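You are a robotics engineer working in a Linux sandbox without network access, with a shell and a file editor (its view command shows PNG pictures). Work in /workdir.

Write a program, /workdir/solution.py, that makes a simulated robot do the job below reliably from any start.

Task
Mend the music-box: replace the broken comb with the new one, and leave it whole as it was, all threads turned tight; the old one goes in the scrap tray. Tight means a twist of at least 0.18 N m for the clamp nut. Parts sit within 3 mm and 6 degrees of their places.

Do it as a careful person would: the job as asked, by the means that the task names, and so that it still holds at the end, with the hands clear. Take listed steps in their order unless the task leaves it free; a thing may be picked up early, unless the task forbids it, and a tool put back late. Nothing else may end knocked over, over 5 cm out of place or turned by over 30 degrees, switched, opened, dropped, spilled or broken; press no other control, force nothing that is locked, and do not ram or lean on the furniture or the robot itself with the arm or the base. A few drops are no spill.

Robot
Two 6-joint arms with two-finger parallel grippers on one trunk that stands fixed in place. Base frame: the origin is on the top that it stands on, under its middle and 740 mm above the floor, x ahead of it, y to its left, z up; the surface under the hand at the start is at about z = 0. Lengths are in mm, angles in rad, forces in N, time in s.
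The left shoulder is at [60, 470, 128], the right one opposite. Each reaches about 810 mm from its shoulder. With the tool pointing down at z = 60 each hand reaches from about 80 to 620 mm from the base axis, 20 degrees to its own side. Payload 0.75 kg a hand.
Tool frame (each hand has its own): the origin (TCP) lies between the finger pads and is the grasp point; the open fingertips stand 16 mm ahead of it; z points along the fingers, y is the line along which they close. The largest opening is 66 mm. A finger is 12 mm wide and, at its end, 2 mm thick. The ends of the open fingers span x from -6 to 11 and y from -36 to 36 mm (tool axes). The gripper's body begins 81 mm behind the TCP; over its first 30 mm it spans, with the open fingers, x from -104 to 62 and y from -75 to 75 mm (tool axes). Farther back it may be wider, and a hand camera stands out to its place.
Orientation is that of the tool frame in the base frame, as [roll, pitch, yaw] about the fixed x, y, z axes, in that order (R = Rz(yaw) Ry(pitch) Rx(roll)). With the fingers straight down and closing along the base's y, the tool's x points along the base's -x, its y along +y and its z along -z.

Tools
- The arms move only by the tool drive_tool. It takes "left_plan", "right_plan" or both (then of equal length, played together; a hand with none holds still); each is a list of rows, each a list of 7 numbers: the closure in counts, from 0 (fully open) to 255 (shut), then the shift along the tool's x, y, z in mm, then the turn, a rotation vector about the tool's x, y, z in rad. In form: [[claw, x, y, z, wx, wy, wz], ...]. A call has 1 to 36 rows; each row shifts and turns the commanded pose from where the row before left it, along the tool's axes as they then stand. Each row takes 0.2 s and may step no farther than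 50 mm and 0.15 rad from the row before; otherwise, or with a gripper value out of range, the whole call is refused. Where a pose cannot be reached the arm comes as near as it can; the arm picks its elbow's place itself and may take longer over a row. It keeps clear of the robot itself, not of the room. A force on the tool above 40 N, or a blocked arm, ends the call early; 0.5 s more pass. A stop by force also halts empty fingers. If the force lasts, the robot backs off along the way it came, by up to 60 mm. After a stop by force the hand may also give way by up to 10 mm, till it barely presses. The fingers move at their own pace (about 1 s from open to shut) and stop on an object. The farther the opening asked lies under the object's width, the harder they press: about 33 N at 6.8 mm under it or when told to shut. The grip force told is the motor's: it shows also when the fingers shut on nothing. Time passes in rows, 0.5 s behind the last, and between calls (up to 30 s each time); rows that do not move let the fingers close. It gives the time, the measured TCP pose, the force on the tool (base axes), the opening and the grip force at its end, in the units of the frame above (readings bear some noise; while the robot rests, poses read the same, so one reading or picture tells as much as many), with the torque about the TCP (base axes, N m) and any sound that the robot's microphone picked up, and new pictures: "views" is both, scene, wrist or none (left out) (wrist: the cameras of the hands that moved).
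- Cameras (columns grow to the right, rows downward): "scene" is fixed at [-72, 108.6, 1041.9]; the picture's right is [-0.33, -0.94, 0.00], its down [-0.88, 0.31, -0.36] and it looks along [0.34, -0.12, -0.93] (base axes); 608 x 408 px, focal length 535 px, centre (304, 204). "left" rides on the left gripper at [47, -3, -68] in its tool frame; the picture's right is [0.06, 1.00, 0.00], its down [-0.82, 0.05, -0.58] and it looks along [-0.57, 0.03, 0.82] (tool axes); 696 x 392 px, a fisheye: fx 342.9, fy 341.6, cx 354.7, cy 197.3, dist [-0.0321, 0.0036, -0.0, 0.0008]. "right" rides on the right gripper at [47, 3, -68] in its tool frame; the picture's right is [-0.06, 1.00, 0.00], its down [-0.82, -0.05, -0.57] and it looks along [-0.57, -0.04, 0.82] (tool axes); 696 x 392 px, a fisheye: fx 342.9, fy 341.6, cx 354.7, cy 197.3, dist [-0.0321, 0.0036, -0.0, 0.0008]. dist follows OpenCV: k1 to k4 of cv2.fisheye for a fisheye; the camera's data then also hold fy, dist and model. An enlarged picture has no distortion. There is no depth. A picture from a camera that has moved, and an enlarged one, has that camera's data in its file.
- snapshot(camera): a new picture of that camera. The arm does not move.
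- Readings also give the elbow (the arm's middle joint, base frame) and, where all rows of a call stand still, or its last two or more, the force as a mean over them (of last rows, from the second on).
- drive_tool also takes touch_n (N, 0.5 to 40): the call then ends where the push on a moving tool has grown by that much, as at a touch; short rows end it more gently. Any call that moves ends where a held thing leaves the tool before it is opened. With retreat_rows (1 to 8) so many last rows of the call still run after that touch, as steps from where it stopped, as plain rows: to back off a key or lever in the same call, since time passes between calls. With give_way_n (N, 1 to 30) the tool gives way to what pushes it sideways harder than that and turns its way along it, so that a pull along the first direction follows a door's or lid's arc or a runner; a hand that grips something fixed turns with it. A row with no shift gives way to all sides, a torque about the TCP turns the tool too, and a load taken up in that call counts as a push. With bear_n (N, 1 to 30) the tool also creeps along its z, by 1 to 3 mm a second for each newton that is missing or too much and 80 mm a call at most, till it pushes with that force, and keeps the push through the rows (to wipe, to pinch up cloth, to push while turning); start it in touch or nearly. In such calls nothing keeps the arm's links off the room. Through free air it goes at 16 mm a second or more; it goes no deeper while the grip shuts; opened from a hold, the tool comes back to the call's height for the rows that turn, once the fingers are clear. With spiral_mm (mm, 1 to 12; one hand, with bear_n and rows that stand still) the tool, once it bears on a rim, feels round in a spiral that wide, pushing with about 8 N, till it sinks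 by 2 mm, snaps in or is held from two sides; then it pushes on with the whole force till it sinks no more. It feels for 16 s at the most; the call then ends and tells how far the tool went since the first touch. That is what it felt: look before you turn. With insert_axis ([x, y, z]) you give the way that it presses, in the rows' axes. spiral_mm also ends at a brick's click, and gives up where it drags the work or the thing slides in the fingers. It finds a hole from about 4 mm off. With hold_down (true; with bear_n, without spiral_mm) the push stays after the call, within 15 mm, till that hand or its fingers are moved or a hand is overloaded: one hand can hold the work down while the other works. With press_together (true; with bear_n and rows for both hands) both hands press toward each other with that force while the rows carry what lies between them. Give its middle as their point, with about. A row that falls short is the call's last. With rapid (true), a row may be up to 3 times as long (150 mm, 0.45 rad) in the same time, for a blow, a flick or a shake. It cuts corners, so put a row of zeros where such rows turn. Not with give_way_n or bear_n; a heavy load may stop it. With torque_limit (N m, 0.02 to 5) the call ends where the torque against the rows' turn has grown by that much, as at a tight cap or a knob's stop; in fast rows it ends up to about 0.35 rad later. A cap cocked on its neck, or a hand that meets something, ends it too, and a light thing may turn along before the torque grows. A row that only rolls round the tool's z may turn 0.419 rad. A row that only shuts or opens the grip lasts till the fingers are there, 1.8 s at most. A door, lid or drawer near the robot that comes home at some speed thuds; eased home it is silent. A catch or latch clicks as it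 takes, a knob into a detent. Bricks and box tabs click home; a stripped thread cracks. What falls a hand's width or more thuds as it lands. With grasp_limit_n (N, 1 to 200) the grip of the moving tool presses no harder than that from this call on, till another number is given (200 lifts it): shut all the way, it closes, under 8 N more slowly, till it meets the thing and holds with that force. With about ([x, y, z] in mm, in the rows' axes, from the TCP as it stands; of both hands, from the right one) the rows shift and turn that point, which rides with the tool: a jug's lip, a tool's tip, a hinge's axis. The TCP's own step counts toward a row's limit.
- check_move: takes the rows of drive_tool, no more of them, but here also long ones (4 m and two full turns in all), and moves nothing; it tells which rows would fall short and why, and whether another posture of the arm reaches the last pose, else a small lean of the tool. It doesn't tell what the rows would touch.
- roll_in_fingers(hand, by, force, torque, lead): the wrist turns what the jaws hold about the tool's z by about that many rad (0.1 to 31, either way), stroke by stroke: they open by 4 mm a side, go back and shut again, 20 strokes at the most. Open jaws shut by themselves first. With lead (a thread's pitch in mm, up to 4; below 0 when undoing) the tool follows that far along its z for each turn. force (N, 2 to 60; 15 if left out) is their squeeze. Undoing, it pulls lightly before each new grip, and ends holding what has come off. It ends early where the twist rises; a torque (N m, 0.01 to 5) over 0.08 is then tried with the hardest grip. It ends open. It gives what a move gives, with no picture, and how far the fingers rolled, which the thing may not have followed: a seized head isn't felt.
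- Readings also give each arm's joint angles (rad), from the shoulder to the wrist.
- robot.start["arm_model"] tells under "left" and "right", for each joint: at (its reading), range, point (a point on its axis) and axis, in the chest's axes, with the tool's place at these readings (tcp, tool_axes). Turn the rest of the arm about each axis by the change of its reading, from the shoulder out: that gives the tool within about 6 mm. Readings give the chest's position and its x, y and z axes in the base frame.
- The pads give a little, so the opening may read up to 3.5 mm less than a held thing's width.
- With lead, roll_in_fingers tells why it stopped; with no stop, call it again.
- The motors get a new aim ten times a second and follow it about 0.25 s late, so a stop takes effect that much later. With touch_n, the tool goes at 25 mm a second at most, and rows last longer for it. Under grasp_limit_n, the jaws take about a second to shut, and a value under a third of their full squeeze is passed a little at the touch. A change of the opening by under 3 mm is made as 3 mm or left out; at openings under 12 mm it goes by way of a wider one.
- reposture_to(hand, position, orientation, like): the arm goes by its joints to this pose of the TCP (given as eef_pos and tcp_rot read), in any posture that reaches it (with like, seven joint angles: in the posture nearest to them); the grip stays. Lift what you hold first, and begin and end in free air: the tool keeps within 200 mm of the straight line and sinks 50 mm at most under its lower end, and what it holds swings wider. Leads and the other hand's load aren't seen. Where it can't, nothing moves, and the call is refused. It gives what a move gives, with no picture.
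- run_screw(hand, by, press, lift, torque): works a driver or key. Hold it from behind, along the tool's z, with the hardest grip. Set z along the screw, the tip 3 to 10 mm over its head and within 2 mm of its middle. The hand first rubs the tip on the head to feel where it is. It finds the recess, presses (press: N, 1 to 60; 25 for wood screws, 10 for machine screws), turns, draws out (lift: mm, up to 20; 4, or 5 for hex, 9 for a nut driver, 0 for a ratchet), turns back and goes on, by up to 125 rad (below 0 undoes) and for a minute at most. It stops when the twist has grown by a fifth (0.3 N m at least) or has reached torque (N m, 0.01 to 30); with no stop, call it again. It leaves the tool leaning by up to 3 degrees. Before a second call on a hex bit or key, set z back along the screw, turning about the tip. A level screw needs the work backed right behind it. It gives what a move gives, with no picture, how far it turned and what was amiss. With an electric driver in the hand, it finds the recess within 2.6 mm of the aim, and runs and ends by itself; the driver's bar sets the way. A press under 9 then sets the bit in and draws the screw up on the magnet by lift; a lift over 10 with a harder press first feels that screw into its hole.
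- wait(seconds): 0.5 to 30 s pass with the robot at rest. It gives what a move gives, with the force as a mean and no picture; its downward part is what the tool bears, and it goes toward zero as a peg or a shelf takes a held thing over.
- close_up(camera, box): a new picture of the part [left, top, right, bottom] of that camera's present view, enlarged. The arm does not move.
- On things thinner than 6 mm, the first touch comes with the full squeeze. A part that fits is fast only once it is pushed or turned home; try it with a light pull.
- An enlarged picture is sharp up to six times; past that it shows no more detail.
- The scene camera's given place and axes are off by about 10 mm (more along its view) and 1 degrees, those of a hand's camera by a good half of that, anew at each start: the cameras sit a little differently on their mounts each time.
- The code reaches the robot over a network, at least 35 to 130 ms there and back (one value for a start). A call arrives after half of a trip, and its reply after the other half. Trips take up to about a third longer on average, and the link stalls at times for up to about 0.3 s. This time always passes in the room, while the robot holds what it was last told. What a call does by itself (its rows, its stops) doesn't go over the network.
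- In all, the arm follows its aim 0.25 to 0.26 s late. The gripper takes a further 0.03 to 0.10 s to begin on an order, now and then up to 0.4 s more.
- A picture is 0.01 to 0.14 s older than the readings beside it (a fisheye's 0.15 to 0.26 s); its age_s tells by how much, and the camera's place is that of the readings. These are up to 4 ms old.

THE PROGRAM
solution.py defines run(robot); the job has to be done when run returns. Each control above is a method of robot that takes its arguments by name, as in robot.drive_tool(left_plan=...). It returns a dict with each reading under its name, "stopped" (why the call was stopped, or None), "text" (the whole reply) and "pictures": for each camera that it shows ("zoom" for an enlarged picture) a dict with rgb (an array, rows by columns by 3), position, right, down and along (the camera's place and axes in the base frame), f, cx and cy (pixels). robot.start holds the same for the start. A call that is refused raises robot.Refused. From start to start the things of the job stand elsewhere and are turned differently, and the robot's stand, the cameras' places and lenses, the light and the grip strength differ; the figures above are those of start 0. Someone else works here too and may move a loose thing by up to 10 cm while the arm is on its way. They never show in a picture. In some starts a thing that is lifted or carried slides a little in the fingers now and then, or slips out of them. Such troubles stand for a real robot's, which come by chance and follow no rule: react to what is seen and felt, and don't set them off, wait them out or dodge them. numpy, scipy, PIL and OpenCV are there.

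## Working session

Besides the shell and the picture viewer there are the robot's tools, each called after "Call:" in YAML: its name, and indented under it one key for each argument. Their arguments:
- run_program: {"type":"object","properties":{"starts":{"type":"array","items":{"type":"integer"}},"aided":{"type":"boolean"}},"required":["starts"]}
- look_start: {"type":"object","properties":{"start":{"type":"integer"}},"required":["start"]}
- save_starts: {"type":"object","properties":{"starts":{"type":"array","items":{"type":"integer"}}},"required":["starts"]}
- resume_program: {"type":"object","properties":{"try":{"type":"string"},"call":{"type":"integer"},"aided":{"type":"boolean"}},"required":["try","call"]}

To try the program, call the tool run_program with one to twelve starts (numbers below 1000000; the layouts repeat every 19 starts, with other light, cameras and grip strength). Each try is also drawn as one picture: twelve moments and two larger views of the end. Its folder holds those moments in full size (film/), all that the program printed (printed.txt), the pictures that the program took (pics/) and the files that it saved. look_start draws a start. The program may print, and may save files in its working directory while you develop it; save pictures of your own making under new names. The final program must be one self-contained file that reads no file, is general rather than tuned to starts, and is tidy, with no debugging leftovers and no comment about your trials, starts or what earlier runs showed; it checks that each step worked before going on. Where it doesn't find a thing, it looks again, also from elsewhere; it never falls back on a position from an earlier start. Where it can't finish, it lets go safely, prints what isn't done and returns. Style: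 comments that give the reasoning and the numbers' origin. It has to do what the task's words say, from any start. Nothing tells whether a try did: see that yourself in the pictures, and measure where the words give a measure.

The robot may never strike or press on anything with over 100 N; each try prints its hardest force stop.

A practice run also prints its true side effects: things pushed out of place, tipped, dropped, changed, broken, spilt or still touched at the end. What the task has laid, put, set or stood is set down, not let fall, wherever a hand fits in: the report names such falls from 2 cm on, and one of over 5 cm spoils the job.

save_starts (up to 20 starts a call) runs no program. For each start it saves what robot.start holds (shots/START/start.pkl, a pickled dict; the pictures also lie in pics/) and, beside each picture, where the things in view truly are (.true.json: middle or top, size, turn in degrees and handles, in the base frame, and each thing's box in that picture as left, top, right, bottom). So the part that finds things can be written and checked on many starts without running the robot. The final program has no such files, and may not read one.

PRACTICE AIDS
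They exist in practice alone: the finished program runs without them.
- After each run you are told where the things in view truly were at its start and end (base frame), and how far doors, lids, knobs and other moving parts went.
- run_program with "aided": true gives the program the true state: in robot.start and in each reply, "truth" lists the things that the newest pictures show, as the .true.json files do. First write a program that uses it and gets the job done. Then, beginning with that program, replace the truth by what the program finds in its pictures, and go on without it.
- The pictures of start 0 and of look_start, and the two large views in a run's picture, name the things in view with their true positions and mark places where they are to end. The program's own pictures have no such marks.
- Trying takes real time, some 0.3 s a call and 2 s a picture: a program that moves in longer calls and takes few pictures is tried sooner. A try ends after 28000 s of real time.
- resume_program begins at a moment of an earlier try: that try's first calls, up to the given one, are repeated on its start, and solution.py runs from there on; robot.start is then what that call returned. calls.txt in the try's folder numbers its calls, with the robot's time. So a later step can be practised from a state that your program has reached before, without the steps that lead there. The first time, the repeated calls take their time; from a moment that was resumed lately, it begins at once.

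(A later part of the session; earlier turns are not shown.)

```bash
cd /workdir && cat src/70_job.py
```

```text
# ---------------------------------------------------------------- the job

# The thread's pitch, and how far a nut travels on it.
PITCH, THREAD = 1.0, 6.0
# A stroke of the wrist runs from this roll to its opposite.
STROKE = 2.3
# The 0.18 N m asked for and a third more, as the reckoned torque is rough. The pads slip at about 0.35 N m, and
# they then walk off the nut, so they must not be asked for that much.
TIGHT = 0.24
ATTEMPTS = 8


class Job(Handling):

    def get_ready(self):
        """Finds everything before anything is taken apart."""
        for hand in self.hands:
            self.rest(hand)
        for hand in self.hands:
            if not hand.calibrated:
                hand.calibrate()
        for thing in (self.box, self.tray, self.new):
            if not thing.known:
                self.locate(thing)

    def way_to_nut(self, nut):
        ways = self.ways(nut, [nut.place, self.box.place @ nut.rest])
        if not ways:
            raise Trouble(f"the {nut.name} is out of the hands' reach")
        return ways[0]

    def regrip(self, hand, nut, roll):
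        """Takes a new grip on a nut at that roll of the wrist."""
        hand.open_to(nut.width + 12)
        hand.roll(roll - hand.roll_for(hand.read))
        off = (nut.place @ nut.grips[0] - hand.tool)[:3, 3]
        self.note(hand, 'regrip', nut, off)
        # Each stroke centres the hand on the nut, so only a drift in height has to be made up.
        if abs(off[2]) > 2:
            hand.nudge(z=math.copysign(1.2, off[2]))
        hand.open_to(0)
        if abs(hand.gap - nut.width) > 2.5:
            raise Trouble(f'the jaws shut to {hand.gap:.1f} mm on the {nut.name}')

    def stroke(self, hand, nut, roll, **options):
        """Turns a nut till the wrist is at that roll. Tells how far it went and whether the torque stopped it."""
        start = hand.roll_for(hand.read)
        stopped = hand.roll(roll - start, rise=PITCH * (roll - start) / math.tau, **options)
        turned = hand.roll_for(hand.read) - start
        nut.local = shift(z=PITCH * turned / math.tau) @ nut.local
        self.note(hand, 'stroke', nut, np.r_[turned, nut.raised, hand.gap])
        if hand.gap < nut.width - 4 or stopped and 'torque' not in stopped:
            raise Trouble(f'the fingers have come off the {nut.name}')
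        return abs(turned), bool(stopped)

    def comes_off(self, hand):
        """Pulls at a nut, with too little force to move the box. Friction alone reads as up to 9 N while the arm rises."""
        start, told = hand.read[2, 3], hand.aim[2, 3]
        while hand.reading('force')[2] > -13 and hand.aim[2, 3] - told < 22:
            hand.nudge(z=2.5, step=1.25)
            self.note(hand, 'pull', self.box, np.r_[hand.read[2, 3] - start])
            if hand.read[2, 3] - start > 3.5:
                return True
        hand.nudge(z=hand.read[2, 3] - hand.aim[2, 3], step=3)
        return False

    def unscrew(self, hand, nut):
        """Turns a nut off its stud, and ends holding it."""
        hand.relax()
        for _ in range(15):
            self.regrip(hand, nut, -STROKE)
            if nut.raised < THREAD - 1:
                self.stroke(hand, nut, STROKE)
                continue
            # A nut that is pressed down sticks at the end of its thread.
            hand.nudge(z=3)
            self.stroke(hand, nut, STROKE, torque_limit=TIGHT)
            if nut.raised < THREAD + 0.3:
                hand.nudge(z=-3)
            elif self.comes_off(hand):
                nut.give(hand, inverse(nut.grips[0]))
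                nut.as_gripped = nut.local
                self.lift(hand, 10)
                return
        raise Trouble(f'the {nut.name} does not come off')

    def take_off(self, nut):
        if not nut.on_studs:
            # One that has fallen on the box or into the tray must not stay in the way.
            if nut.holder and np.linalg.norm((nut.place - self.box.place @ nut.rest)[:3, 3]) > 15:
                self.lay_aside(nut, [self.box.place @ nut.seat])
            return
        hand, grip = self.way_to_nut(nut)
        self.reach_for(hand, nut, grip)
        self.unscrew(hand, nut)

        def over_rest(height):
            return shift(z=height) @ self.box.place @ nut.rest @ inverse(nut.local)
        self.travel(hand, over_rest(50))
        self.line_up(hand, self.box, lambda: over_rest(12), lambda off: np.abs(off / [3, 3, 5, 0.03, 0.03, 0.3]).max())
        self.set_down(hand, self.box.place @ nut.rest, self.box)
        self.find(hand, nut)

    def take_off_bar(self):
        if self.bar.holder is self.box:
            self.lay_aside(self.bar, [self.box.place @ BAR_SEAT])

    def scrap(self):
        comb = self.old
        if comb.holder is not self.tray or tilt_of(comb.local) > 0.1:
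            spots = [flat(0, 0, turned, TRAY_FLOOR) @ shift(0, 5) for turned in (0, math.pi)]
            hand, grip, place = self.bring(comb, [self.tray.place @ spot for spot in spots])
            # The fingers need room at the end where they hold it.
            spot = inverse(self.tray.place) @ place @ shift(-7 * np.sign(grip[0, 3]))

            def over_tray(height):
                return shift(z=height) @ self.tray.place @ spot @ inverse(comb.local)
            self.travel(hand, over_tray(65) @ shift(45))
            self.line_up(hand, self.tray, lambda: over_tray(35), lambda off: np.abs(off / [4, 4, 8, 0.04, 0.04, 0.05]).max())
            self.set_down(hand, self.tray.place @ spot, self.tray)
            self.find(hand, comb)

    def hole_miss(self, part, seat):
        """How far the worse of a held part's holes is from where it would be on that seat."""
        holes = apply(inverse(part.seat), [[end * STUD_X, STUD_Y, part.seat[2, 3]] for end in (-1, 1)])
        if isinstance(part, Nut):
            holes = np.zeros((1, 3))
        miss = apply(inverse(self.box.place) @ part.place, holes) - apply(seat, holes)
        self.note(part.holder, 'holes', part, miss.ravel())
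        return np.linalg.norm(miss[:, :2], axis=1).max()

    def hold_over_studs(self, hand, part, seat):
        def hover():
            return self.box.place @ shift(z=STUD_TOP + 4 - seat[2, 3]) @ seat @ inverse(part.local)
        self.line_up(hand, self.box, hover, lambda off: max(self.hole_miss(part, seat) / 0.7, abs(off[2]) / 2.5))

    def thread_on(self, hand, part):
        """Lowers the held comb or bar over the studs onto its seat.

        The holes leave half a millimetre, and the pictures can be off by one more. What sight leaves over is found by feel.
        """
        height = part.seat[2, 3]

        def is_down():
            self.see(hand, self.box)
            return self.hole_miss(part, part.seat) < 2.5 and part.place[2, 3] < height + 3.5

        for _ in range(3):
            self.hold_over_studs(hand, part, part.seat)
            for _ in range(2):
                self.lower(hand, height - 4)
                if not height + 3.5 < self.foot(hand) < STUD_TOP - 4:
                    break
            if is_down():
                return
            hand.feel_down()
            if is_down():
                return
            self.lift(hand, STUD_TOP + 8 - self.foot(hand))
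        raise Trouble(f'the {part.name} does not go onto the studs')

    def mount(self, part):
        if not part.seated:
            hand, grip, seat = self.bring(part, [self.box.place @ part.seat])
            self.travel(hand, shift(z=96 - seat[2, 3]) @ seat @ inverse(part.local) @ shift(120 - abs(grip[0, 3])))
            self.thread_on(hand, part)
            part.give(self.box, part.seat)
            self.let_go(hand, part)
            self.find(hand, part)
        if not part.seated:
            raise Trouble(f'the {part.name} is not right down on its seat')

    def start_thread(self, hand, nut):
        """Sets the held nut on its stud and gives it a first turn. The jaws stay shut till a pull shows that it has caught.

        The stud's tip finds the hole from 2 mm off. A miss is most likely along the camera's view, the box's y.
        """
        for aside in ((0, 0), (0, 1.2), (0, -1.2), (0, 0), (1.2, 0), (-1.2, 0)):
            self.hold_over_studs(hand, nut, shift(*aside) @ nut.seat)
            self.lower(hand, nut.seat[2, 3] + THREAD - 4)
            # A nut that stands on the stud's tip is 2 mm higher than one that has gone on. Pressing would cock it.
            self.see(hand, self.box)
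            self.note(hand, 'touch', nut, (inverse(self.box.place @ nut.seat) @ nut.place)[:3, 3])
            if nut.place[2, 3] > nut.seat[2, 3] + THREAD + 1.7:
                hand.nudge(z=8)
                continue
            hand.nudge(z=-2)
            angle = max(-1.5, 0.1 - ROLL_LIMIT - hand.roll_for(hand.read))
            hand.roll(angle, step=0.2, torque_limit=TIGHT)
            self.check_hold(hand)
            if not self.comes_off(hand):
                nut.give(self.box, shift(z=THREAD + PITCH * angle / math.tau) @ nut.seat)
                return
            hand.nudge(z=6)
            hand.roll(-angle)
        raise Trouble(f'the {nut.name} does not catch on its thread')

    def screw_down(self, hand, nut):
        """Turns a nut in till the torque stops the hand."""
        for _ in range(12):
            self.regrip(hand, nut, STROKE)
            # A stop comes a quarter of a second late, so the last turn is made slowly.
            if self.stroke(hand, nut, -STROKE, step=0.15 if nut.raised < 1.6 else 0.35, torque_limit=TIGHT)[1]:
                return
        raise Trouble(f'the {nut.name} does not get tight')

    def screw_on(self, nut):
        if nut.on_studs:
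            hand, grip = self.way_to_nut(nut)
        else:
            self.stand_up(nut)
            hand, grip, seat = self.bring(nut, [self.box.place @ nut.seat])
            self.travel(hand, shift(z=28) @ seat @ inverse(nut.local))
            self.start_thread(hand, nut)
            self.screw_down(hand, nut)
            self.let_go(hand, nut)
        # It is tight if it is seen on its seat, and a new, well centred grip meets the torque at once.
        for _ in range(4):
            self.travel(hand, shift(z=25) @ nut.place @ grip)
            self.reach_for(hand, nut, grip)
            seated = nut.seated
            hand.open_to(0)
            turned, stopped = self.stroke(hand, nut, hand.roll_for(hand.read) - 0.7, step=0.06, torque_limit=TIGHT)
            if not stopped:
                self.screw_down(hand, nut)
            self.let_go(hand, nut)
            if stopped and seated:
                return
        raise Trouble(f'the {nut.name} does not go down to the bar')

    def steps(self):
        return [('find the box, the tray and the new comb', self.get_ready),
                *[(f'take off the {nut.name}', functools.partial(self.take_off, nut)) for nut in self.nuts],
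                ('take off the clamp bar', self.take_off_bar),
                ('put the broken comb in the scrap tray', self.scrap),
                ('fit the new comb', functools.partial(self.mount, self.new)),
                ('put back the clamp bar', functools.partial(self.mount, self.bar)),
                *[(f'tighten the {nut.name}', functools.partial(self.screw_on, nut)) for nut in self.nuts[::-1]]]

    def persist(self, step, recover):
        """Each step starts from what is known of the things, so after a mishap it can be tried anew. Tells whether it got done."""
        for attempt in range(ATTEMPTS):
            try:
                if attempt:
                    recover()
                step()
                return True
            except Exception as trouble:
                # A refused call, or sums that fail on an odd picture, are mishaps like any other.
                print(f'Trouble: {trouble}.')
        return False

    def withdraw(self):
        """Leaves the hands empty and clear of the work."""
        self.free_hands()
        for hand in self.hands:
            self.rest(hand)


def run(robot):
    job = Job(robot)
    to_do = job.steps()
    while to_do and job.persist(to_do[0][1], job.recover):
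        to_do.pop(0)
    job.persist(job.withdraw, job.free_hands)
    print('Not done: ' + '; '.join(name for name, _ in to_do) + '.' if to_do else 'The music-box is mended.')
```

```bash
cd /workdir && cat src/50_sight.py && cat src/30_models.py
```

```text
# ---------------------------------------------------------------- keeping track of the things

class Trouble(Exception):
    """A step did not work out."""


# The part of the table that the arms serve, as its middle and its reach along x and y.
TABLE_MIDDLE, TABLE_REACH = np.array([230.0, 0.0, 0.0]), (290, 520)
# Right fits find 60 to 95 % of a thing's edges, wrong ones under half. Glare and shade can cost a right one more,
# so less will do where the thing shows just where it was expected.
SURE, LIKELY = 0.55, 0.4
WIDE = (8, 6, 4, 3, 2, 1.5)


def best_of(fits):
    return max(fits, key=lambda f: f.score)


def laid_flat(place, height):
    return flat(*place[:2, 3], heading_of(place), height)


def facing_as_before(thing, place):
    """A nut that lies flat looks the same all round, and the bar from both ends. They keep the heading that is nearest to their last."""
    turned = wrap(heading_of(thing.place) - heading_of(place))
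    if not thing.swing:
        return place @ flat(0, 0, turned)
    return place @ flat(0, 0, math.pi) if isinstance(thing, Bar) and abs(turned) > math.pi / 2 else place


class World:
    """What is known of the things, and the ways to look at them."""

    def __init__(self, robot):
        readings = dict(robot.start)
        self.left, self.right = self.hands = [Hand(robot, side, readings) for side in ('left', 'right')]
        self.box, self.tray = Box(), Tray()
        self.old, self.new = Comb('broken comb', LESS_RED | DARKER), Comb('new comb', WARMER | DARKER)
        self.bar, self.nuts = Bar(), [Nut(-1), Nut(1)]
        self.things = [self.box, self.tray, self.old, self.new, self.bar, *self.nuts]
        for part in (self.old, self.bar, *self.nuts):
            part.give(self.box, part.seat)

    def model(self, thing):
        return model_of(thing, self.things)

    def load(self, hand):
        return next((thing for thing in self.things if thing.holder is hand), None)

    def check_hold(self, hand):
        part = self.load(hand)
        if part and hand.gap < part.width - 6:
            part.give(None)
            part.lost_by = hand
            raise Trouble(f'the {part.name} has slipped out of the {hand.side} hand')

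    def sweep(self, view, thing, centre, reach, headings, step, doubt):
        """Fits of a thing at the likeliest places in a wide area, best first."""
        sightings = [(view, self.model(thing))]
        starts = scan(*sightings[0], centre, reach, headings, step, most=6)
        # A wrist that is tilted against its readings shows a tall thing askew, so edges are also sought farther off.
        fits = [best_of(fit(sightings, start, doubt, first + WIDE) for first in ((), (16, 12))) for _, start in starts]
        return sorted(fits, key=lambda f: -f.score)

    def without_others(self, view, thing):
        """Masks the other things on the table, whose many edges could pass for this one's."""
        for other in self.things:
            if other is not thing and other.known and other.holder is None:
                view = view.without(other.place, other.bulk)
        return view

    def may_be(self, view, thing, fitted):
        """The round feet of the trunk and the arms could pass for a nut, and so could the pictures on the leaflet beyond x = 470."""
        at = fitted.place[:3, 3]
        return (fitted.score > LIKELY and thing.has_its_colour(view, fitted.place)
                and np.hypot(*at[:2]) > 60 and min(hand.distance(at) for hand in self.hands) > 110 and at[0] < 470)

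    def hints(self, thing):
        """Where on the table the scene camera may be showing a thing, best first. These places are some 20 mm off."""
        view = self.without_others(View(self.left.call('snapshot', camera='scene')['pictures']['scene']), thing)
        fits = []
        for posture in thing.postures:
            thing.lie(posture)
            headings = np.radians(range(0, 360 if thing.swing else 1, max(thing.stride, 6)))
            fits += self.sweep(view, thing, TABLE_MIDDLE, TABLE_REACH, headings, 3.0, [20, 20, 8, 0.015, 0.015, 0.1])
        places = []
        for f in sorted(fits, key=lambda f: -f.score):
            if self.may_be(view, thing, f) and all(apart(f.place, other) > 15 for other in places):
                places.append(laid_flat(f.place, 0))
        return places

    def fit_around(self, view, thing, guess, doubt, reach, pivot=(0, 0, 0)):
        """The best fit from the last known place, or from the likeliest places within reach of it."""
        reaches = WIDE
        if isinstance(thing, Nut) and np.linalg.norm(view.eye(thing.place)) < 130:
            # This close a nut's knurls are 3 px deep, and its rim is their mean.
            view, reaches = view.copy().smooth(2.0), (8, 6, 5, 5)
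        sightings = [(view, self.model(thing))]
        step = max(1.0, max(reach) / 6)
        starts = [start for _, start in search(*sightings[0], thing.place, lattice(reach, [step] * 3), span=2.5, most=2)]
        return best_of(fit(sightings, guess, doubt, reaches, start, pivot) for start in [thing.place, *starts])

    def look(self, hand):
        """A picture from a hand's camera, with the fingers and their load masked. Measures how the load sits in them."""
        whole = hand.look()
        view, part = hand.without_fingers(whole), self.load(hand)
        if part is None:
            return view
        self.check_hold(hand)
        # A nut stands out in front of the fingers.
        shown = whole if isinstance(part, Nut) else view
        guess, pivot = hand.tool @ part.as_gripped, apply(inverse(part.local), [0, 0, TIP - 5])
        best = self.fit_around(shown, part, guess, part.play, (0, 0, 0), pivot)
        if best.score < SURE + 0.1:
            slid = self.fit_around(shown, part, part.place, part.play + part.slide, (6, 6, 6), pivot)
            if slid.score > max(best.score + 0.1, LIKELY):
                best, part.as_gripped = slid, inverse(hand.tool) @ slid.place
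        self.note(hand, 'held', part, best)
        if best.score > LIKELY:
            part.place = best.place
        return view.without(part.place, [shrunk(block, -1.5) for block in part.blocks])

    def see(self, hand, thing):
        """Measures where a thing is in a new picture from that hand. Tells whether it was found."""
        view = self.look(hand)
        if thing.holder is None:
            return self.see_standing(hand, thing, view)
        return self.see_standing(hand, thing.holder, view) and self.see_resting(hand, thing, view)

    def see_resting(self, hand, part, view):
        """Fits a part on the box or in the tray."""
        level = tilt_of(part.local) < 0.01
        if part.on_studs:
            # The studs leave it half a millimetre of play, but it may be stuck anywhere up their length.
            tilt = 0.002 if isinstance(part, Nut) else 0.03
            guess = self.box.place @ shift(z=part.raised) @ part.seat
            best = self.fit_around(view, part, guess, [0.3, 0.3, 4, tilt, tilt, 0.007], (0, 0, 12))
        else:
            doubt = [3, 3, 0.1, 0.002, 0.002, 0.05] if level else [3, 3, 2, 0.04, 0.04, 0.05]
            best = self.fit_around(view, part, part.place, doubt, (12, 12, 0))
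        self.note(hand, 'part', part, best)
        if best.score < LIKELY:
            return False
        height = part.local[2, 3]
        part.place = facing_as_before(part, best.place)
        if part.seated or level and not part.on_studs:
            part.local = laid_flat(part.local, part.seat[2, 3] if part.seated else height)
        return True

    def see_standing(self, hand, thing, view):
        """Fits a thing on the table, first where it is expected and then all round there.

        It stands level and at a known height, which tells the readings' error in tilt and height.
        """
        guess = thing.place
        far, askew = hand.doubt()
        if isinstance(thing, Nut):
            # It is too small to tell a tilt.
            askew = 0.004
        best, needed = Fit(guess), SURE
        if hand.anchored_at is not None:
            pivot = apply(inverse(guess), hand.tool[:3, 3])
            best = self.fit_around(view, thing, guess, [far] * 3 + [askew, askew, askew + (0.05 if thing.posture == 1 else 0.01)], [2 * far, 2 * far, far], pivot)
            if thing.seen_by is hand and np.linalg.norm(apply(best.place, pivot) - hand.tool[:3, 3]) < 2 * far:
                needed = LIKELY
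        if best.score < SURE + 0.1 or thing.seen_by is not hand:
            wide = self.sweep(view, thing, guess[:3, 3], 130, thing.headings(), 3.0, [20, 20, 12, askew, askew, 0.1])[0]
            # A corner or two can be fitted in many ways, so it takes a good part of a thing to show that it has moved.
            part_seen = wide.count / len(self.model(thing)(view.eye(wide.place)))
            if wide.score > max(best.score + 0.03, SURE) and wide.score * part_seen > 0.22:
                best = wide
        self.note(hand, 'see', thing, best)
        if best.score < needed or tilt_of(best.place) > 0.2:
            return False
        seen = facing_as_before(thing, best.place)
        rot, turned = levelling(seen), wrap(heading_of(guess) - heading_of(seen))
        if hand.anchored_at is None and abs(turned) < 0.15:
            # The scene camera's headings are good to a degree or two, better than those of a wrist.
            rot = turn([0, 0, turned]) @ rot
        tcp = hand.tool[:3, 3]
        known = shift(*tcp) @ pose(rot) @ shift(*-tcp) @ seen
        if abs(known[2, 3] - guess[2, 3]) > 2 * far + 6:
            return False
        known[2, 3] = guess[2, 3]
        hand.anchor(seen, known)
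        view.camera = hand.tool @ hand.mount
        thing.place, thing.seen_by = known, hand
        return True


# ---------------------------------------------------------------- shapes
# Sizes were measured in enlarged pictures. Each thing's frame has its origin under its middle and x along its length.
# On the box, y points from the studs to the cylinder. A block is (x0, x1, y0, y1, z0, z1).

WOOD = (-149.3, 149.3, -79.3, 79.3, 0.4, 21.2)
PLATE = (-134.3, 134.3, -67.0, 67.0, 22.0, 26.2)
BED = (-61.8, 61.8, -48.9, -22.3, 26.2, 42.0)
WORKS = [(-116, 73, 17, 64, 27, 70), (-126, 120, 31, 53, 27, 62), (88, 126, 32, 52, 62, 82)]
STUDS = [(-45.0, -39.0, -39.0, -33.0, 42.0, 68.0), (39.0, 45.0, -39.0, -33.0, 42.0, 68.0)]
SCREW_X, SCREW_Y, SCREW_TOP = 125.8, 58.1, 29.0
STUD_X, STUD_Y, STUD_TOP, STUD_RADIUS, STUD_TIP = 42.0, -36.0, 68.0, 3.0, 2.0
HOLE_RADIUS, COMB_HOLE_Y = 3.55, -21.0
TRAY, TRAY_FLOOR, TRAY_WALL = (-90.0, 90.0, -65.0, 65.0, 0.0, 25.0), 4.0, 6.0
BAR = (-60.0, 60.0, -11.0, 11.0, 0.0, 7.8)
NUT_RADIUS, NUT_HEIGHT, NUT_HOLE = 13.05, 14.0, 3.16
HUB_RADIUS, HUB_HEIGHT = 7.0, 5.0
COMB_BACK = (-59.9, 59.9, -33.75, -8.0, 0.0, 10.0)
COMB_TEETH = (-58.15, 58.15, -12.0, 34.75, 7.0, 9.45)

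# Where the parts belong on the box.
COMB_SEAT = shift(0, -15, 42)
BAR_SEAT = shift(0, STUD_Y, 52)
NUT_SEATS = {end: shift(end * STUD_X, STUD_Y, 60) for end in (-1, 1)}
# The nuts wait on the bare plate beside the bed, out of the fingers' way.
NUT_RESTS = {end: shift(end * 96, STUD_Y, PLATE[5]) for end in (-1, 1)}

# A finger's outline as its camera sees it, from the front of its root round the tip to the back of its root.
# Tool frame, y counted from the finger's inner face.
FINGER = np.array([[15.3, 18.1, -20], [8.4, 1.45, 16], [8.4, -0.1, 16], [-1.5, -0.1, 16], [-14.2, 3.4, -18]])
TIP = 16.0
# The gripper's body meets the table when the hand slants by 48 degrees one way or 60 the other. A quarter turn
# from this slant stays 8 degrees short of both.
SLANT = math.radians(39)


def finger_corners(gap, sign):
    return (FINGER + [0, gap / 2, 0]) * [1, sign, 1]


def finger_edges(gap):
    edges = Edges()
    for sign in (-1, 1):
        a, b, c, d, e = finger_corners(gap, sign)
        edges += line(a, b, [1, sign, 0], LIGHTER, 3) + line(b, c, [1, 0, 1], LIGHTER)
        edges += line(c, d, [0, -sign, 0], LIGHTER, 1.7) + line(d, e, [0, -sign, 0], LIGHTER, 2)
    return edges


def shrunk(block, by):
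    return np.array(block) + np.tile([by, -by], 3)


class Thing:
    """A rigid thing. It stands on the table, or its holder (the box, the tray, a hand) carries it.

    edges(eye) gives its edges as seen from a point in its own frame. Its blocks hide edges behind them; its bulk is
    what a hand has to keep clear of.
    """

    blocks = ()
    # How far it may have been turned since a hand last saw it, and the steps in which that is searched (degrees).
    swing, stride = 40, 5
    postures = (0,)

    def __init__(self, name):
        self.name, self.bulk, self.posture = name, self.blocks, 0
        self.holder, self.local, self.seen_by, self.lost_by = None, None, None, None

    def lie(self, posture):
        self.posture = posture

    def has_its_colour(self, view, place):
        """A large thing is known well enough by its edges."""
        return True

    @property
    def known(self):
        return self.local is not None and not self.lost_by and (not isinstance(self.holder, Thing) or self.holder.known)

    @property
    def place(self):
        return self.local if self.holder is None else self.holder.place @ self.local

    @place.setter
    def place(self, place):
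        self.local = place if self.holder is None else inverse(self.holder.place) @ place

    def headings(self):
        """The headings at which it has to be looked for."""
        swing = self.swing if self.seen_by or not self.swing else 180
        return heading_of(self.place) + np.radians(range(-swing, swing + 1, self.stride))

    def give(self, holder, local=None):
        """Passes it to another holder, where it is or at that holder's given spot."""
        place = self.place if local is None else None
        self.holder, self.local = holder, local
        if local is None:
            self.place = place


class Box(Thing):
    blocks = [BED, *WORKS]

    def __init__(self):
        super().__init__('music-box')
        self.bulk = [*self.blocks, WOOD, PLATE, *STUDS]

    def edges(self, eye):
        edges = outline(WOOD, eye, LIGHTER, 6, rounding=3.7) + outline(PLATE, eye, LESS_YELLOW, 6) + outline(BED, eye, WARMER, weight=0.6)
        for end in (-1, 1):
            edges += ring(end * SCREW_X, -SCREW_Y, SCREW_TOP, 1.6, LIGHTER, 8) + ring(end * SCREW_X, SCREW_Y, SCREW_TOP, 1.6, LIGHTER, 8)
            edges += upright(end * STUD_X, STUD_Y, BED[5] + 1, STUD_TOP - 1.5, STUD_RADIUS, eye, ANY)
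            edges += ring(end * STUD_X, STUD_Y, STUD_TOP, STUD_TIP, ANY, 8)
        return edges


class Tray(Thing):
    def __init__(self):
        super().__init__('scrap tray')
        x0, x1, y0, y1, _, top = TRAY
        self.bulk = [(x0, x1, y0, y1, 0, TRAY_FLOOR), *[(x, x + TRAY_WALL, y0, y1, 0, top) for x in (x0, x1 - TRAY_WALL)],
                     *[(x0, x1, y, y + TRAY_WALL, 0, top) for y in (y0, y1 - TRAY_WALL)]]

    def edges(self, eye):
        return outline(TRAY, eye, LESS_RED, 6, rounding=1.0)


class Part(Thing):
    """A thing that gets picked up.

    grips are poses of the TCP in its frame, width is what the jaws read on it, and play is how far it may settle in
    them: along and about its own axes, at the fingertips. slide is how much farther it may go if it slips.
    """

    swing = 180
    slide = (3, 3, 3, 0.05, 0.1, 0.05)

    def __init__(self, name, seat, grips, width, play):
        super().__init__(name)
        self.seat, self.grips, self.width, self.play = seat, grips, width, np.array(play)
        self.as_gripped = None

    def holds(self):
        """All the grips by which it can be got out of a tight spot."""
        return self.grips

    def width_at(self, grip):
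        return self.width

    def tool_at(self, grip):
        return self.place @ grip

    @property
    def held(self):
        return self.holder is not None and not isinstance(self.holder, Thing)

    @property
    def raised(self):
        """How far over its seat it is, while the box holds it."""
        return self.local[2, 3] - self.seat[2, 3]

    @property
    def on_studs(self):
        return (isinstance(self.holder, Box) and self.posture == 0
                and np.linalg.norm((self.local - self.seat)[:2, 3]) < 3 and self.local[2, 3] < STUD_TOP + 3)

    @property
    def seated(self):
        return self.on_studs and self.raised < 2 and tilt_of(self.local) < 0.06

    def holes(self, y, z):
        """With the studs in them they make no clear edges."""
        return Edges() if self.on_studs else sum((ring(end * STUD_X, y, z, HOLE_RADIUS, ANY if self.held else LIGHTER, 14) for end in (-1, 1)), Edges())


def end_grip(end, x, y, z, lean=0.0):
    """The fingers across a long part near one end, with the camera outward, so that it looks along the part."""
    return downward([end * x, y, z], 0 if end > 0 else math.pi) @ twist([0, 0, 0, 0, lean, 0])


class Comb(Part):
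    """At 68 mm a comb is too wide for the jaws. But its back stands out 2 mm beyond the teeth at each end, and there it
    can be pinched, with one finger's slanting flank right up against the teeth's plate."""

    blocks = [COMB_BACK, COMB_TEETH]

    def __init__(self, name, kind):
        grips = [end_grip(end, 62.7, COMB_HOLE_Y, TIP + 1.0, 0.04) for end in (-1, 1)]
        super().__init__(name, COMB_SEAT, grips, 24.5, [1.5, 1.5, 0.7, 0.06, 0.06, 0.05])
        self.kind = kind

    def edges(self, eye):
        """The rim of its top. Its sides mirror what lies around them, so they make no edges."""
        (_, length, rear, step, _, top), (_, span, _, front, _, teeth) = self.blocks
        kind = self.kind | (REDDER if isinstance(self.holder, Tray) else 0)
        edges = line([1 - length, rear, top], [length - 1, rear, top], [0, -1, 0], kind, 3)
        edges += line([1 - span, front, teeth], [span - 1, front, teeth], [0, 1, 0], kind, 5)
        for end in (-1, 1):
            edges += line([end * length, rear + 1, top], [end * length, step - 1, top], [end, 0, 0], kind, 2)
            edges += line([end * span, step + 1, teeth], [end * span, front - 1, teeth], [end, 0, 0], kind, 4)
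        return edges + self.holes(COMB_HOLE_Y, top)


class Bar(Part):
    blocks = [BAR]

    def __init__(self):
        grips = [end_grip(end, 26, 0, TIP + 2.0) for end in (-1, 1)]
        super().__init__('clamp bar', BAR_SEAT, grips, 21.4, [1.0, 1.5, 1.0, 0.04, 0.02, 0.03])

    def holds(self):
        return self.grips if self.on_studs else [end_grip(end, x, 0, TIP + 2.0) for x in (26, 0, 48) for end in (-1, 1)]

    def edges(self, eye):
        return outline(BAR, eye, LESS_YELLOW | REDDER | DARKER, 3, top=True) + self.holes(0, BAR[5])


class Nut(Part):
    """A knurled disc on a hub. It is taken with the camera behind the box, from where the box shows best.

    After a fall it may stand on its rim or lie on its face. These postures are one and two quarter turns about its
    frame's x. The frame itself stays level, under the disc's middle.
    """

    # Its tilt cannot be told from its rim.
    slide = (3, 3, 3, 0, 0, 0)
    postures, stride = (0, 1, 2), 12
    # For each posture: the height of the disc's middle, and of the fingertips round it.
    middles, tips = (9.5, 12.6, 4.5), (4.5, 8.0, 2.5)
    across = 23.9

    def __init__(self, end):
        super().__init__('left nut' if end < 0 else 'right nut', NUT_SEATS[end], [], 0, [2.0, 1.5, 2.5, 0.015, 0.015, 0.01])
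        self.rest = NUT_RESTS[end]
        self.lie(0)

    def lie(self, posture):
        self.posture, self.swing, self.width = posture, 180 * (posture == 1), self.across
        self.shape = twist([0, 0, self.middles[posture], -posture * math.pi / 2, 0, 0]) @ shift(z=-self.middles[0])
        self.blocks = self.bulk = [(-11, 11, -9, 5, 0, 2 * self.middles[1]) if posture == 1 else (-11, 11, -11, 11, 0, NUT_HEIGHT)]
        self.grips = [self.grip_at(-math.pi / 2)]

    def grip_at(self, heading):
        return downward([0, 0, TIP + self.tips[self.posture]], heading)

    def holds(self):
        if self.posture == 1:
            return [self.grip_at(end * math.pi / 2) for end in (-1, 1)] + [shift(y=-2) @ self.grip_at(heading) for heading in (0, math.pi)]
        # One that leans is taken by the two sides that are level.
        grips = [self.grip_at(heading) for heading in np.radians(range(-90, 270, 15))]
        return [grip for grip in grips if abs((self.place @ grip)[2, 1]) < 0.12]

    def width_at(self, grip):
        """Across its faces the pads meet the hub, or the disc alone."""
        return 11.0 if self.posture == 1 and abs(grip[1, 1]) > 0.7 else self.across

    def tool_at(self, grip):
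        """The fingers do not follow its lean."""
        middle = apply(self.place, [0, 0, self.middles[self.posture]])
        return shift(*middle) @ pose(levelling(self.place)) @ shift(*-middle) @ self.place @ grip

    def has_its_colour(self, view, place):
        """On the picture's scale of warmth, steel reads under 0.7, and brass and the tray read from 1.2 to 5."""
        within = np.concatenate([ring(0, 0, z, radius, ANY).points for z in (7, 12) for radius in (6, 10)])
        return np.percentile(view.sample(view.layers, view.seen(place @ self.shape, within))[:, 2], 25) < 1

    def turning_grip(self):
        """A slanting grip that keeps the fingertips 2 mm off the table, before and after a quarter turn."""
        x, z = (4.0, 12.5) if self.posture == 1 else (0.0, 14.0)
        return downward([0, 0, self.middles[self.posture]], -math.pi / 2) @ twist([0, 0, 0, 0, SLANT, 0]) @ shift(-x, 0, -z)

    def edges(self, eye):
        """Its knurled rim is a rougher edge than its hole, and its wall mirrors what it stands on."""
        eye = apply(inverse(self.shape), eye)
        edges = Edges()
        for z, up, radius in ((NUT_HEIGHT, 1, NUT_RADIUS), (HUB_HEIGHT, -1, NUT_RADIUS), (0, -1, HUB_RADIUS)):
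            rim = ring(0, 0, z, radius, WARMER if self.on_studs else ANY, int(7.7 * radius), 0.3)
            if (eye[2] - z) * up > 0:
                edges += rim
            elif self.posture == 1:
                edges += rim[((eye - rim.points) * rim.out).sum(1) > 0]
        if self.posture == 1:
            edges += upright(0, 0, HUB_HEIGHT, NUT_HEIGHT, NUT_RADIUS, eye, ANY, 1.0)
        if abs(eye[2] - NUT_HEIGHT / 2) > 0.4 * np.linalg.norm(eye[:2]):
            edges += ring(0, 0, NUT_HEIGHT * (eye[2] > 0), NUT_HOLE, LIGHTER | COOLER, 18)
        # The disc hides the hub from above, and the hub hides part of the disc from below.
        z, radius = (HUB_HEIGHT, NUT_RADIUS) if eye[2] > HUB_HEIGHT else (0, HUB_RADIUS)
        way = (z - edges.points[:, 2:]) / (eye[2] - edges.points[:, 2:])
        crossing = edges.points + way * (eye - edges.points)
        return edges[(way[:, 0] < 1e-6) | (np.linalg.norm(crossing[:, :2], axis=1) > radius)].moved(self.shape)


def model_of(thing, things):
    """A thing's edges with those of the parts on it, less what it and its neighbours hide."""
    root = thing.holder if isinstance(thing.holder, Thing) else thing
    family = [(other, np.eye(4) if other is thing else other.local if other.holder is thing else inverse(thing.place) @ other.place)
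              for other in things if other is thing or root in (other, other.holder) and not other.lost_by]

    def model(eye):
        edges = thing.edges(eye)
        for part, place in family:
            if part.holder is thing:
                # Parts have play on their studs, so they count for less.
                edges += part.edges(apply(inverse(place), eye)).moved(place, 0.4)
        hidden = np.zeros(len(edges), bool)
        for part, place in family:
            if not (part is thing and isinstance(thing, Nut)):
                back = inverse(place)
                hidden |= behind(apply(back, edges.points), apply(back, eye), [shrunk(block, 0.8) for block in part.blocks])
        return edges[~hidden]
    return model
```

```bash
cd /workdir && cat dev/build.sh dev/x9.py dev/xlib.py dev/lg.sh dev/cp.sh dev/dv.py dev/ed.py; ls runs | tail -30; df -h . | tail -1
```

```text
#!/bin/sh
# build.sh            -> real program;  build.sh dev/xN.py -> library + experiment
cd /workdir
if [ -z "$1" ]; then cat src/*.py | grep -v '^ *self\.note(' > solution.py; else cat src/*.py dev/xlib.py "$@" > solution.py; fi
python -m py_compile solution.py
import traceback,builtins
def run(robot):
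    w,X=begin(robot,Job);steps=w.steps()
    def p(*a):
        builtins.print(f'[{k}@{w.left.robot.n}]',*a);log('!!!!',*a)
        if sys.exc_info()[0] not in(None,Trouble): log(traceback.format_exc());builtins.print('   ^^^ BUG')
    globals()['print']=p
    try:
        for k,(name,step) in enumerate(steps):
            if k<X.get('k',0): continue
            checkpoint(str(k),w,k=k);log('=====',k,name)
            if not w.persist(step,w.recover): print('GAVE UP');break
            tr(w.left,'comb','bar','nut','box')
        else: print('DONE')
        w.persist(w.withdraw,w.free_hands)
    except Exception as e:
        print('CRASH',repr(e));log(traceback.format_exc())
    finally: dump()

import pickle,sys
np.set_printoptions(precision=2,suppress=True,linewidth=220)
def things(r):
    d={}
    for t in r.get('truth',[]): d.setdefault(t['name'],[]).append(t)
    return d
def true_place(T,name,k=0):
    t=T[name][k];return flat(t['centre'][0],t['centre'][1],math.radians(t['yaw']),t['foot_top_z'][0])
def six(m): return np.r_[m[:3,3],turn_vector(m)*57.3]
def diff(a,b): return np.r_[a[:3,3]-b[:3,3],turn_vector(a[:3,:3]@b[:3,:3].T)*57.3]
LOG=open('log.txt','w')
def log(*a): LOG.write(' '.join(map(str,a))+'\n');LOG.flush()
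def say(h,tag,p=log):
    p(f"{tag} t={h.readings['time']} tool={h.tool[:3,3]} F={h.reading('force')} T={h.reading('wrist_torque')} gap={h.gap} gf={h.reading('grasp_force')} stop={h.readings['stopped']}")
META=[]
def dump(): pickle.dump(META,open('meta.pkl','wb'))
def state(w):
    who=lambda x: None if x is None else x.side if isinstance(x,Hand) else 'box' if isinstance(x,Box) else 'tray'
    return [(who(t.holder),t.local,who(t.seen_by),getattr(t,'as_gripped',None),getattr(t,'posture',0),who(t.lost_by)) for t in w.things]
def restore(w,st):
    W={None:None,'tray':w.tray,'box':w.box,'left':w.left,'right':w.right}
    for t,(h,l,s,g,*e) in zip(w.things,st):
        t.holder=W[h];t.local=l;t.seen_by=W[s];t.as_gripped=g
        if e and isinstance(t,Part): t.lie(e[0])
class Counted:
    def __init__(s,robot,n=0): s.r=robot;s.n=n;s.start=robot.start;s.Refused=robot.Refused
    def __getattr__(s,k):
        f=getattr(s.r,k)
        def g(**a):
            s.n+=1;r=f(**a)
            extra=[l for l in r['text'].split('\n') if l and not l.startswith(('stops so far','left_','right_','time','chest','left joints','right joints','Picture','picture'))]
            if k not in('snapshot','close_up') and extra: log('   [%d %s]'%(s.n,k),' | '.join(extra).replace('the commanded pose','CP').replace('the force on the tool changed by as much as was asked','TOUCH')[:170])
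            return r
        return g
def checkpoint(name,w,**extra):
    r=w.left.robot
    d=dict(n=r.n,st={k:v for k,v in w.left.readings.items() if k!='pictures'},hands=[{k:v for k,v in vars(h).items() if k not in('robot','readings')} for h in w.hands],things=state(w),extra=extra)
    pickle.dump(d,open(f'cp_{name}.pkl','wb'));log('CHECKPOINT',name,r.n)
def begin(robot,cls):
    if 'CP' in globals():
        import base64;d=pickle.loads(base64.b64decode(CP));robot=Counted(robot,d['n']);st=d['st'];st.update(robot.start);robot.start=st
        w=cls(robot);restore(w,d['things'])
        for h,v in zip(w.hands,d["hands"]):vars(h).update(v)
        return w,d['extra']
    return cls(Counted(robot)),{}
def tr(h,*names,p=log):
    p('   truth',[(t['name'],t['centre'],t['yaw'],t['tilt']) for t in h.readings.get('truth',[]) if any(n in t['name'] for n in names) and 'centre' in t])
_hlook=Hand.look
def _l(h):
    v=_hlook(h);META.append(dict(n=h.robot.n,side=h.side,pic=v.picture,camera=v.camera,clear=np.packbits(h.without_fingers(v).clear),tool=h.tool,read=h.read,mount=h.mount,gap=h.gap,truth=h.readings.get('truth'),fits=[]));return v
Hand.look=_l

def _note(w,h,tag,t,f):
    if tag=='fallen':
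        META[-1]['things']=state(w);META[-1]['fallen']=(w.things.index(t),f[:8]);META[-1]['box']=w.box.place
        log(f'  #{len(META)-1} fallen {h.side[0]} {t.name}',*[f'| {s:.2f} p{k} {p[:3,3].round(0)} h{heading_of(p)*57.3:.0f} t{tilt_of(p)*57.3:.0f}' for s,k,p in f[:3]]);tr(h,t.name.split()[-1]);return
    if not isinstance(f,Fit):
        log(f'  {tag} {t.name}',f if tag!='nestle' and tag!='down' else f*[1,1,1,57,57,57],'F',h.reading('force'),'T',h.reading('wrist_torque'),'z',round(h.tool[2,3],1));return
    META[-1]['things']=state(w);META[-1]['fits'].append((w.things.index(t),f.place,f.score))
    head=f'  #{len(META)-1} t={h.readings["time"]:.0f} {tag} {h.side[0]} {t.name} {f.score:.2f} n={f.count}'
    if tag=='held':
        g=min(t.grips+([t.turning_grip()] if isinstance(t,Nut) else []),key=lambda g:np.linalg.norm(six(g@t.local)))
        log(head,six(inverse(g)@inverse(f.place)@h.tool).round(1),'gap',h.gap)
    elif tag=='fallen': log(head,six(f.place).round(1));tr(h,t.name.split()[-1])
    elif tag=='part': log(head,six(inverse(w.box.place@t.seat)@f.place).round(1))
    else: log(head,'d',diff(inverse(f.place)@h.tool,inverse(t.place)@h.tool).round(1),'tcp',(inverse(f.place)@h.tool)[:3,3].round(1),'sp',(f.spread[:3]).round(2))
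World.note=_note
#!/bin/sh
# lg.sh RUN FROM TO : compact log of steps FROM..TO
awk "/===== $2/{p=1} /===== $(($3+1))/{p=0} p" /workdir/runs/$1/log.txt | sed 's/music-box/box/; s/clamp //; s/   */ /g; s/\[ /[/g; s/ sp \[.*//; s/stops so far: [0-9]*, the hardest at [0-9]* N//; s/-0\. /0 /g; s/\. / /g' | grep -vE '^ truth|^CHECK|^ \[[0-9]+ [a-z_]+\] *$' | cut -c1-160
#!/bin/sh
# cp.sh runs/NNN/cp_x.pkl : append the checkpoint to solution.py
python - "$1" <<'P'
import sys,base64,pickle
b=open(sys.argv[1],'rb').read();open('/workdir/solution.py','a').write('\nCP=%r\n'%base64.b64encode(b));print('resume at call',pickle.loads(b)['n'])
P
import sys,glob,pickle,json
sys.path.insert(0,'/workdir/dev')
for _f in sorted(glob.glob('/workdir/src/*.py')): exec(compile(open(_f).read(),_f,'exec'))
from mont import mont
np.set_printoptions(precision=2,suppress=True,linewidth=200)
def load(f):
    c=json.load(open(f[:-4]+'.json'));c['rgb']=cv2.imread(f)[...,::-1].copy();return c
def metas():
    for f in sorted(glob.glob('runs/009_start*/meta.pkl')):
        yield int(f.split('start')[1].split('/')[0]),pickle.load(open(f,'rb'))
def draw(view,items,scale=2,crop=None,text='',gamma=1.0):
    im=view.picture['rgb'][...,::-1].copy()
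    if gamma!=1: im=(255*(im/255.)**gamma).astype(np.uint8)
    im[view.clear==0]=im[view.clear==0]*.8+np.array([40,0,0])
    im=cv2.resize(im,None,fx=scale,fy=scale,interpolation=cv2.INTER_CUBIC)
    for model,place in items:
        e=model(view.eye(place))
        if not len(e): continue
        at,n=view.trace(place,e);off,fd=view.find_edges(at,n,e.kind,1.5);sh=view.shows(at)
        for u,o,f,s in zip(at,off,fd,sh):
            if s: cv2.circle(im,tuple(int(round(v*16)) for v in (u+.5)*scale-.5),int(16*max(1,scale*.6)),(0,255,0) if f and abs(o)<1 else (255,0,255),-1,cv2.LINE_AA,4)
    if crop: im=im[int(crop[1]*scale):int(crop[3]*scale),int(crop[0]*scale):int(crop[2]*scale)].copy()
    cv2.putText(im,text,(4,16),0,.5,(255,0,0),2)
    return im
def true_place(T,name,k=0):
    t=T[name][k];return flat(t['centre'][0],t['centre'][1],math.radians(t['yaw']),t['foot_top_z'][0])
def meta(run):
    out=[]
    for x in pickle.load(open(f'runs/{run}/meta.pkl','rb')):
        v=View(x['pic'],x['camera']);v.clear=np.unpackbits(x['clear'])[:v.clear.size].reshape(v.clear.shape);x['view']=v;out.append(x)
    return out
def six(m): return np.r_[m[:3,3],turn_vector(m)*57.3]
def mkthings(comb='old',bar=True,nuts=(-1,1),parked=()):
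    box=Thing('box',box_edges,[BED,*WORKS]);box.local=np.eye(4);T=[box]
    if comb:
        c=Thing('comb',functools.partial(comb_edges,LESS_RED|DARKER if comb=='old' else WARMER|DARKER),[COMB_BACK,COMB_TEETH]);c.give(box,COMB_SEAT);T.append(c)
    if bar:
        c=Thing('bar',bar_edges,[BAR]);c.give(box,BAR_SEAT);T.append(c)
    for e in nuts:
        c=Thing('nut',nut_edges,[NUT]);c.give(box,NUT_SEATS[e]);T.append(c)
    return T

def getp(k):
    return globals()[k] if isinstance(k,str) else globals()[k[0]][k[1]]
def setp(k,v):
    if isinstance(k,str): globals()[k]=v;return
    b=list(globals()[k[0]]);b[k[1]]=v
    if len(k)>2: b[k[2]]=-v
    globals()[k[0]]=tuple(b)
def bundle(items,free,reaches=(3,2,1.5,1.5),doubt=(20,20,20,.06,.06,.06)):
    """items: [views,model,place]; dims are module constants"""
    nud=np.diag([.01]*3+[1e-4]*3);nf=len(free)
    for reach in reaches:
        H=np.eye(nf)*.05;g=np.zeros(nf);keep=[];tot=good=0;ss=[]
        for vs,m,p in items:
            R=[]
            for v in vs:
                eye=v.eye(p);e0=m(eye);sel=v.shows(v.seen(p,e0.points));e=e0[sel]
                if len(e)<5: continue
                at,n=v.trace(p,e);off,fd=v.find_edges(at,n,e.kind,reach)
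                Jp=np.stack([((v.seen(p@twist(k),e.points)-at)*n).sum(1)/k.sum() for k in nud],1);Jd=[]
                for k in free:
                    o=getp(k);setp(k,o+1e-5);e1=m(eye);setp(k,o)
                    Jd.append(((v.seen(p,e1.points[sel])-at)*n).sum(1)/1e-5 if len(e1)==len(e0) else np.zeros(len(e)))
                R.append((Jp,np.array(Jd).T,off,fd,fd*e.weight/(1+(off/(.35*reach))**2)**2))
            Jp,Jd,off,fd,w=(np.concatenate(c) for c in zip(*R))
            A=Jp.T@(w[:,None]*Jp)+np.diag(np.array(doubt)**-2.)*.5;B=Jp.T@(w[:,None]*Jd);b=Jp.T@(w*off)
            H+=Jd.T@(w[:,None]*Jd)-B.T@np.linalg.solve(A,B);g+=Jd.T@(w*off)-B.T@np.linalg.solve(A,b)
            keep.append((A,B,b));tot+=len(off);good+=(fd&(abs(off)<1)).sum();ss+=list(abs(off[fd]))
        d=np.linalg.solve(H,g)
        for k,x in zip(free,d):setp(k,getp(k)+x)
        for it,k in zip(items,keep): it[2]=it[2]@twist(np.linalg.solve(k[0],k[2]-k[1]@d))
        print(reach,round(good/tot,3),round(np.median(ss),3),{str(k):round(float(getp(k)),2) for k in free})
class _R:
    def __init__(s): s.start=pickle.load(open('/workdir/shots/0/start.pkl','rb'))
def world(x):
    w=Job(_R())
    for t,(h,l,*_) in zip(w.things,x['things']): t.holder={None:None,'tray':w.tray,'box':w.box,'left':w.left,'right':w.right}[h];t.local=l
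    for t,e in zip(w.things,x['things']):
        if len(e)>4:
            t.lost_by=e[5]
            if isinstance(t,Part): t.lie(e[4])
    class H: place=x['tool']
    for t in w.things:
        if t.holder is getattr(w,x['side']): t.holder=H
    return w
def show(run,idx,scale=1.,crop=None,gamma=1.):
    M=meta(run);out=[]
    for i in idx:
        if i>=len(M): continue
        x=M[i];items=[];v=x['view']
        if 'things' in x:
            w=world(x);items=[(w.model(w.things[k]),p) for k,p,_ in x['fits']]
        out.append(draw(v,items,scale,crop,text=f"{run} #{i} "+' '.join(f'{s:.2f}' for *_,s in x['fits']),gamma=gamma))
    return out
def rep(f,a,b):
    s=open(f).read();assert s.count(a)==1,(f,a,s.count(a));open(f,'w').write(s.replace(a,b))
def cut(f,a,b,new):
    s=open(f).read();assert s.count(a)==1,(f,a,s.count(a));i=s.index(a);j=s.index(b,i) if b else len(s);open(f,'w').write(s[:i]+new+s[j:])
G,V,M,H,S,A,J=('/workdir/src/'+n+'.py' for n in('10_geometry','20_vision','30_models','40_hand','50_sight','60_handling','70_job'))
029_start12
029_start17
029_start2
029_start5
029_start6
029_start7
029_start9
030_start1
030_start10
030_start12
030_start17
030_start6
031_start0
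032_start12
033_start12
034_start12
035_start12
036_start12
037_start12
038_start12
039_start21
039_start22
039_start26
039_start28
039_start29
039_start30
039_start33
039_start34
039_start35
039_start37
/dev/vda        252G  9.0G   73G  12% /
```

```bash
cd /workdir && cat runs/039_start33/printed.txt | head -40; sh dev/lg.sh 039_start33 2 2 | head -90
```

```text
[2@171] Trouble: the right nut has slipped out of the right hand.
[4@274] Trouble: the broken comb has slipped out of the left hand.
[4@317] Trouble: the broken comb has slipped out of the right hand.
[4@363] Trouble: the left hand does not get to the broken comb.
[4@400] Trouble: the left hand does not get to the broken comb.
[4@437] Trouble: the left hand does not get to the broken comb.
[4@474] Trouble: the left hand does not get to the broken comb.
[4@511] Trouble: the left hand does not get to the broken comb.
[4@548] Trouble: the left hand does not get to the broken comb.
[4@548] GAVE UP
===== 2 take off the right nut
 #15 t=173 see r box 0.84 n=497 d [-2.1 2.8 -1.5 -0.4 -0.1 0.7] tcp [38.7 -33.4 203.1]
 #15 t=173 part r right nut 0.77 n=97 [-0.1 0 0.7 0 0 0 ]
 #16 t=176 see r box 0.84 n=491 d [-0.5 0.6 -0.3 0.2 -0.2 -0.9] tcp [43.3 -34.1 131.7]
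 #16 t=176 part r right nut 0.89 n=116 [0 0 0 0 0 -0.]
 #17 t=180 see r box 0.77 n=407 d [0.3 0.8 -0.1 0 -0.1 -0.3] tcp [41.7 -33.9 94.6]
 #17 t=180 part r right nut 0.91 n=118 [0 0.1 0 0 0 0 ]
 #18 t=184 see r box 0.78 n=429 d [-0.2 0.1 0 0 0 0 ] tcp [41.6 -35.6 95.3]
 #18 t=184 part r right nut 0.91 n=118 [0 0.2 -0.1 0 0 0 ]
 down right nut [-0.14 0.68 -0.32 -0.13 -0.24 0.11] F [-0.6 2.1 5.9] T [-0.26 0.08 0 ] z 80.8
 regrip right nut [0.16 -0.77 -0.42] F [0.1 1.8 -2.6] T [0.06 -0.13 0.03] z 80.9
 stroke right nut [4.58 0.73 24.1 ] F [0.2 0.6 -4.6] T [-0.29 0.14 -0.01] z 81.7
 regrip right nut [-0.24 -0.37 -0.79] F [0 -1.5 -1.5] T [0.26 0.01 -0.03] z 82.0
 stroke right nut [4.58 1.46 23.8 ] F [1.3 4 -3.3] T [-0.21 0.05 0 ] z 82.8
 regrip right nut [0.06 -0.27 -1.36] F [-1.1 -4.1 -3.5] T [0.27 -0.06 -0.01] z 83.3
 stroke right nut [4.6 2.19 23.6 ] F [0.8 0.4 -4.9] T [0.1 0.11 -0.05] z 83.6
 regrip right nut [0.06 -0.17 -1.33] F [0.3 1.3 -2 ] T [0.04 0 -0.01] z 84.0
 stroke right nut [4.6 2.92 24.1 ] F [-0.8 -1.6 -5.3] T [0.32 -0.18 0.02] z 84.8
 regrip right nut [0.06 -0.17 -1.9 ] F [2.3 3.1 -0.6] T [-0.24 0.06 -0.02] z 85.3
 stroke right nut [4.59 3.65 24.1 ] F [1.6 1.3 -4.4] T [-0.12 0.07 -0.01] z 86.1
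 regrip right nut [0.36 -0.17 -2.57] F [-0.3 0.1 -2.7] T [0.15 0 -0.02] z 86.7
 stroke right nut [4.6 4.38 23.8 ] F [-0.6 -0.7 -0.5] T [-0.14 -0.03 0.05] z 87.4
 regrip right nut [-0.04 -0.27 -2.64] F [-0.1 0.5 -0.3] T [-0.19 0 0.04] z 87.5
 stroke right nut [4.59 5.12 23.6 ] F [0.3 0.6 -0.7] T [-0.3 0.02 -0.01] z 88.3
 regrip right nut [-0.24 -0.17 -2.91] F [-1.3 -1.9 -2.4] T [0.12 -0.14 0.06] z 88.5
 stroke right nut [4.6 5.85 23.9 ] F [1.2 1.8 -8 ] T [-0.14 0.15 -0.1 ] z 88.6
 regrip right nut [0.26 -0.47 -2.18] F [0.7 1.5 -0.9] T [-0.06 0.12 -0.06] z 88.5
 stroke right nut [4.59 6.58 23.9 ] F [1.6 0.6 -4.2] T [-0.02 -0.03 0.01] z 89.5
 pull box [0.3] F [1.2 1.5 -6.9] T [0.35 -0.17 0 ] z 89.8
 pull box [1.] F [2.5 4.3 -8.8] T [0.36 -0.14 0 ] z 90.5
 pull box [1.8] F [0.3 0.6 -8.1] T [0.22 -0.2 0.03] z 91.3
 pull box [4.6] F [0.7 -0.3 -7.9] T [0.26 -0.2 0.05] z 94.1
 [171 drive_tool] stopped in row 1 (right hand): the held thing left the tool; CP is now the measured one
!!!! Trouble: the right nut has slipped out of the right hand.
 #19 t=276 see r box 0.81 n=376 d [-0.1 -0.8 0.3 -0.2 0.2 1.2] tcp [47.3 -13.3 204.6]
 #19 fallen r right nut
 #20 t=281 see r box 0.84 n=358 d [1.5 -0.5 0.8 -0.1 0.2 0.1] tcp [-16 15.3 200.7]
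 #20 fallen r right nut
 #21 t=287 see r box 0.85 n=416 d [-2.4 0.5 -1.4 0.2 -0.2 -0.3] tcp [105.3 -38.9 197.9]
 #21 fallen r right nut
 #22 t=293 see r box 0.82 n=339 d [3.6 -1.8 0.8 0 -0.1 0.1] tcp [24.7 -79.6 201.8]
 #22 fallen r right nut
 #23 fallen r right nut | 0.48 p1 [248 -462 7.] h-80 t19 | 0.47 p1 [248 -461 7.] h-79 t19 | 0.39 p1 [238 -455 -1.] h89 t12
 #24 fallen r right nut | 0.52 p1 [253 -464 3.] h-167 t2 | 0.43 p1 [253 -455 3.] h103 t26 | 0.42 p1 [250 -464 10.] h-167 t2
 #25 fallen r right nut
 #26 fallen r right nut
 #27 fallen r right nut
 #28 fallen r right nut
 #29 fallen r right nut | 0.55 p1 [17 -316 1.] h-4 t1 | 0.48 p1 [24 -316 2.] h-60 t8 | 0.48 p1 [22 -317 3.] h120 t3
 #30 fallen r right nut | 0.87 p1 [22 -321 2.] h69 t1 | 0.87 p1 [22 -321 2.] h69 t1 | 0.76 p1 [22 -321 2.] h-111 t1
```

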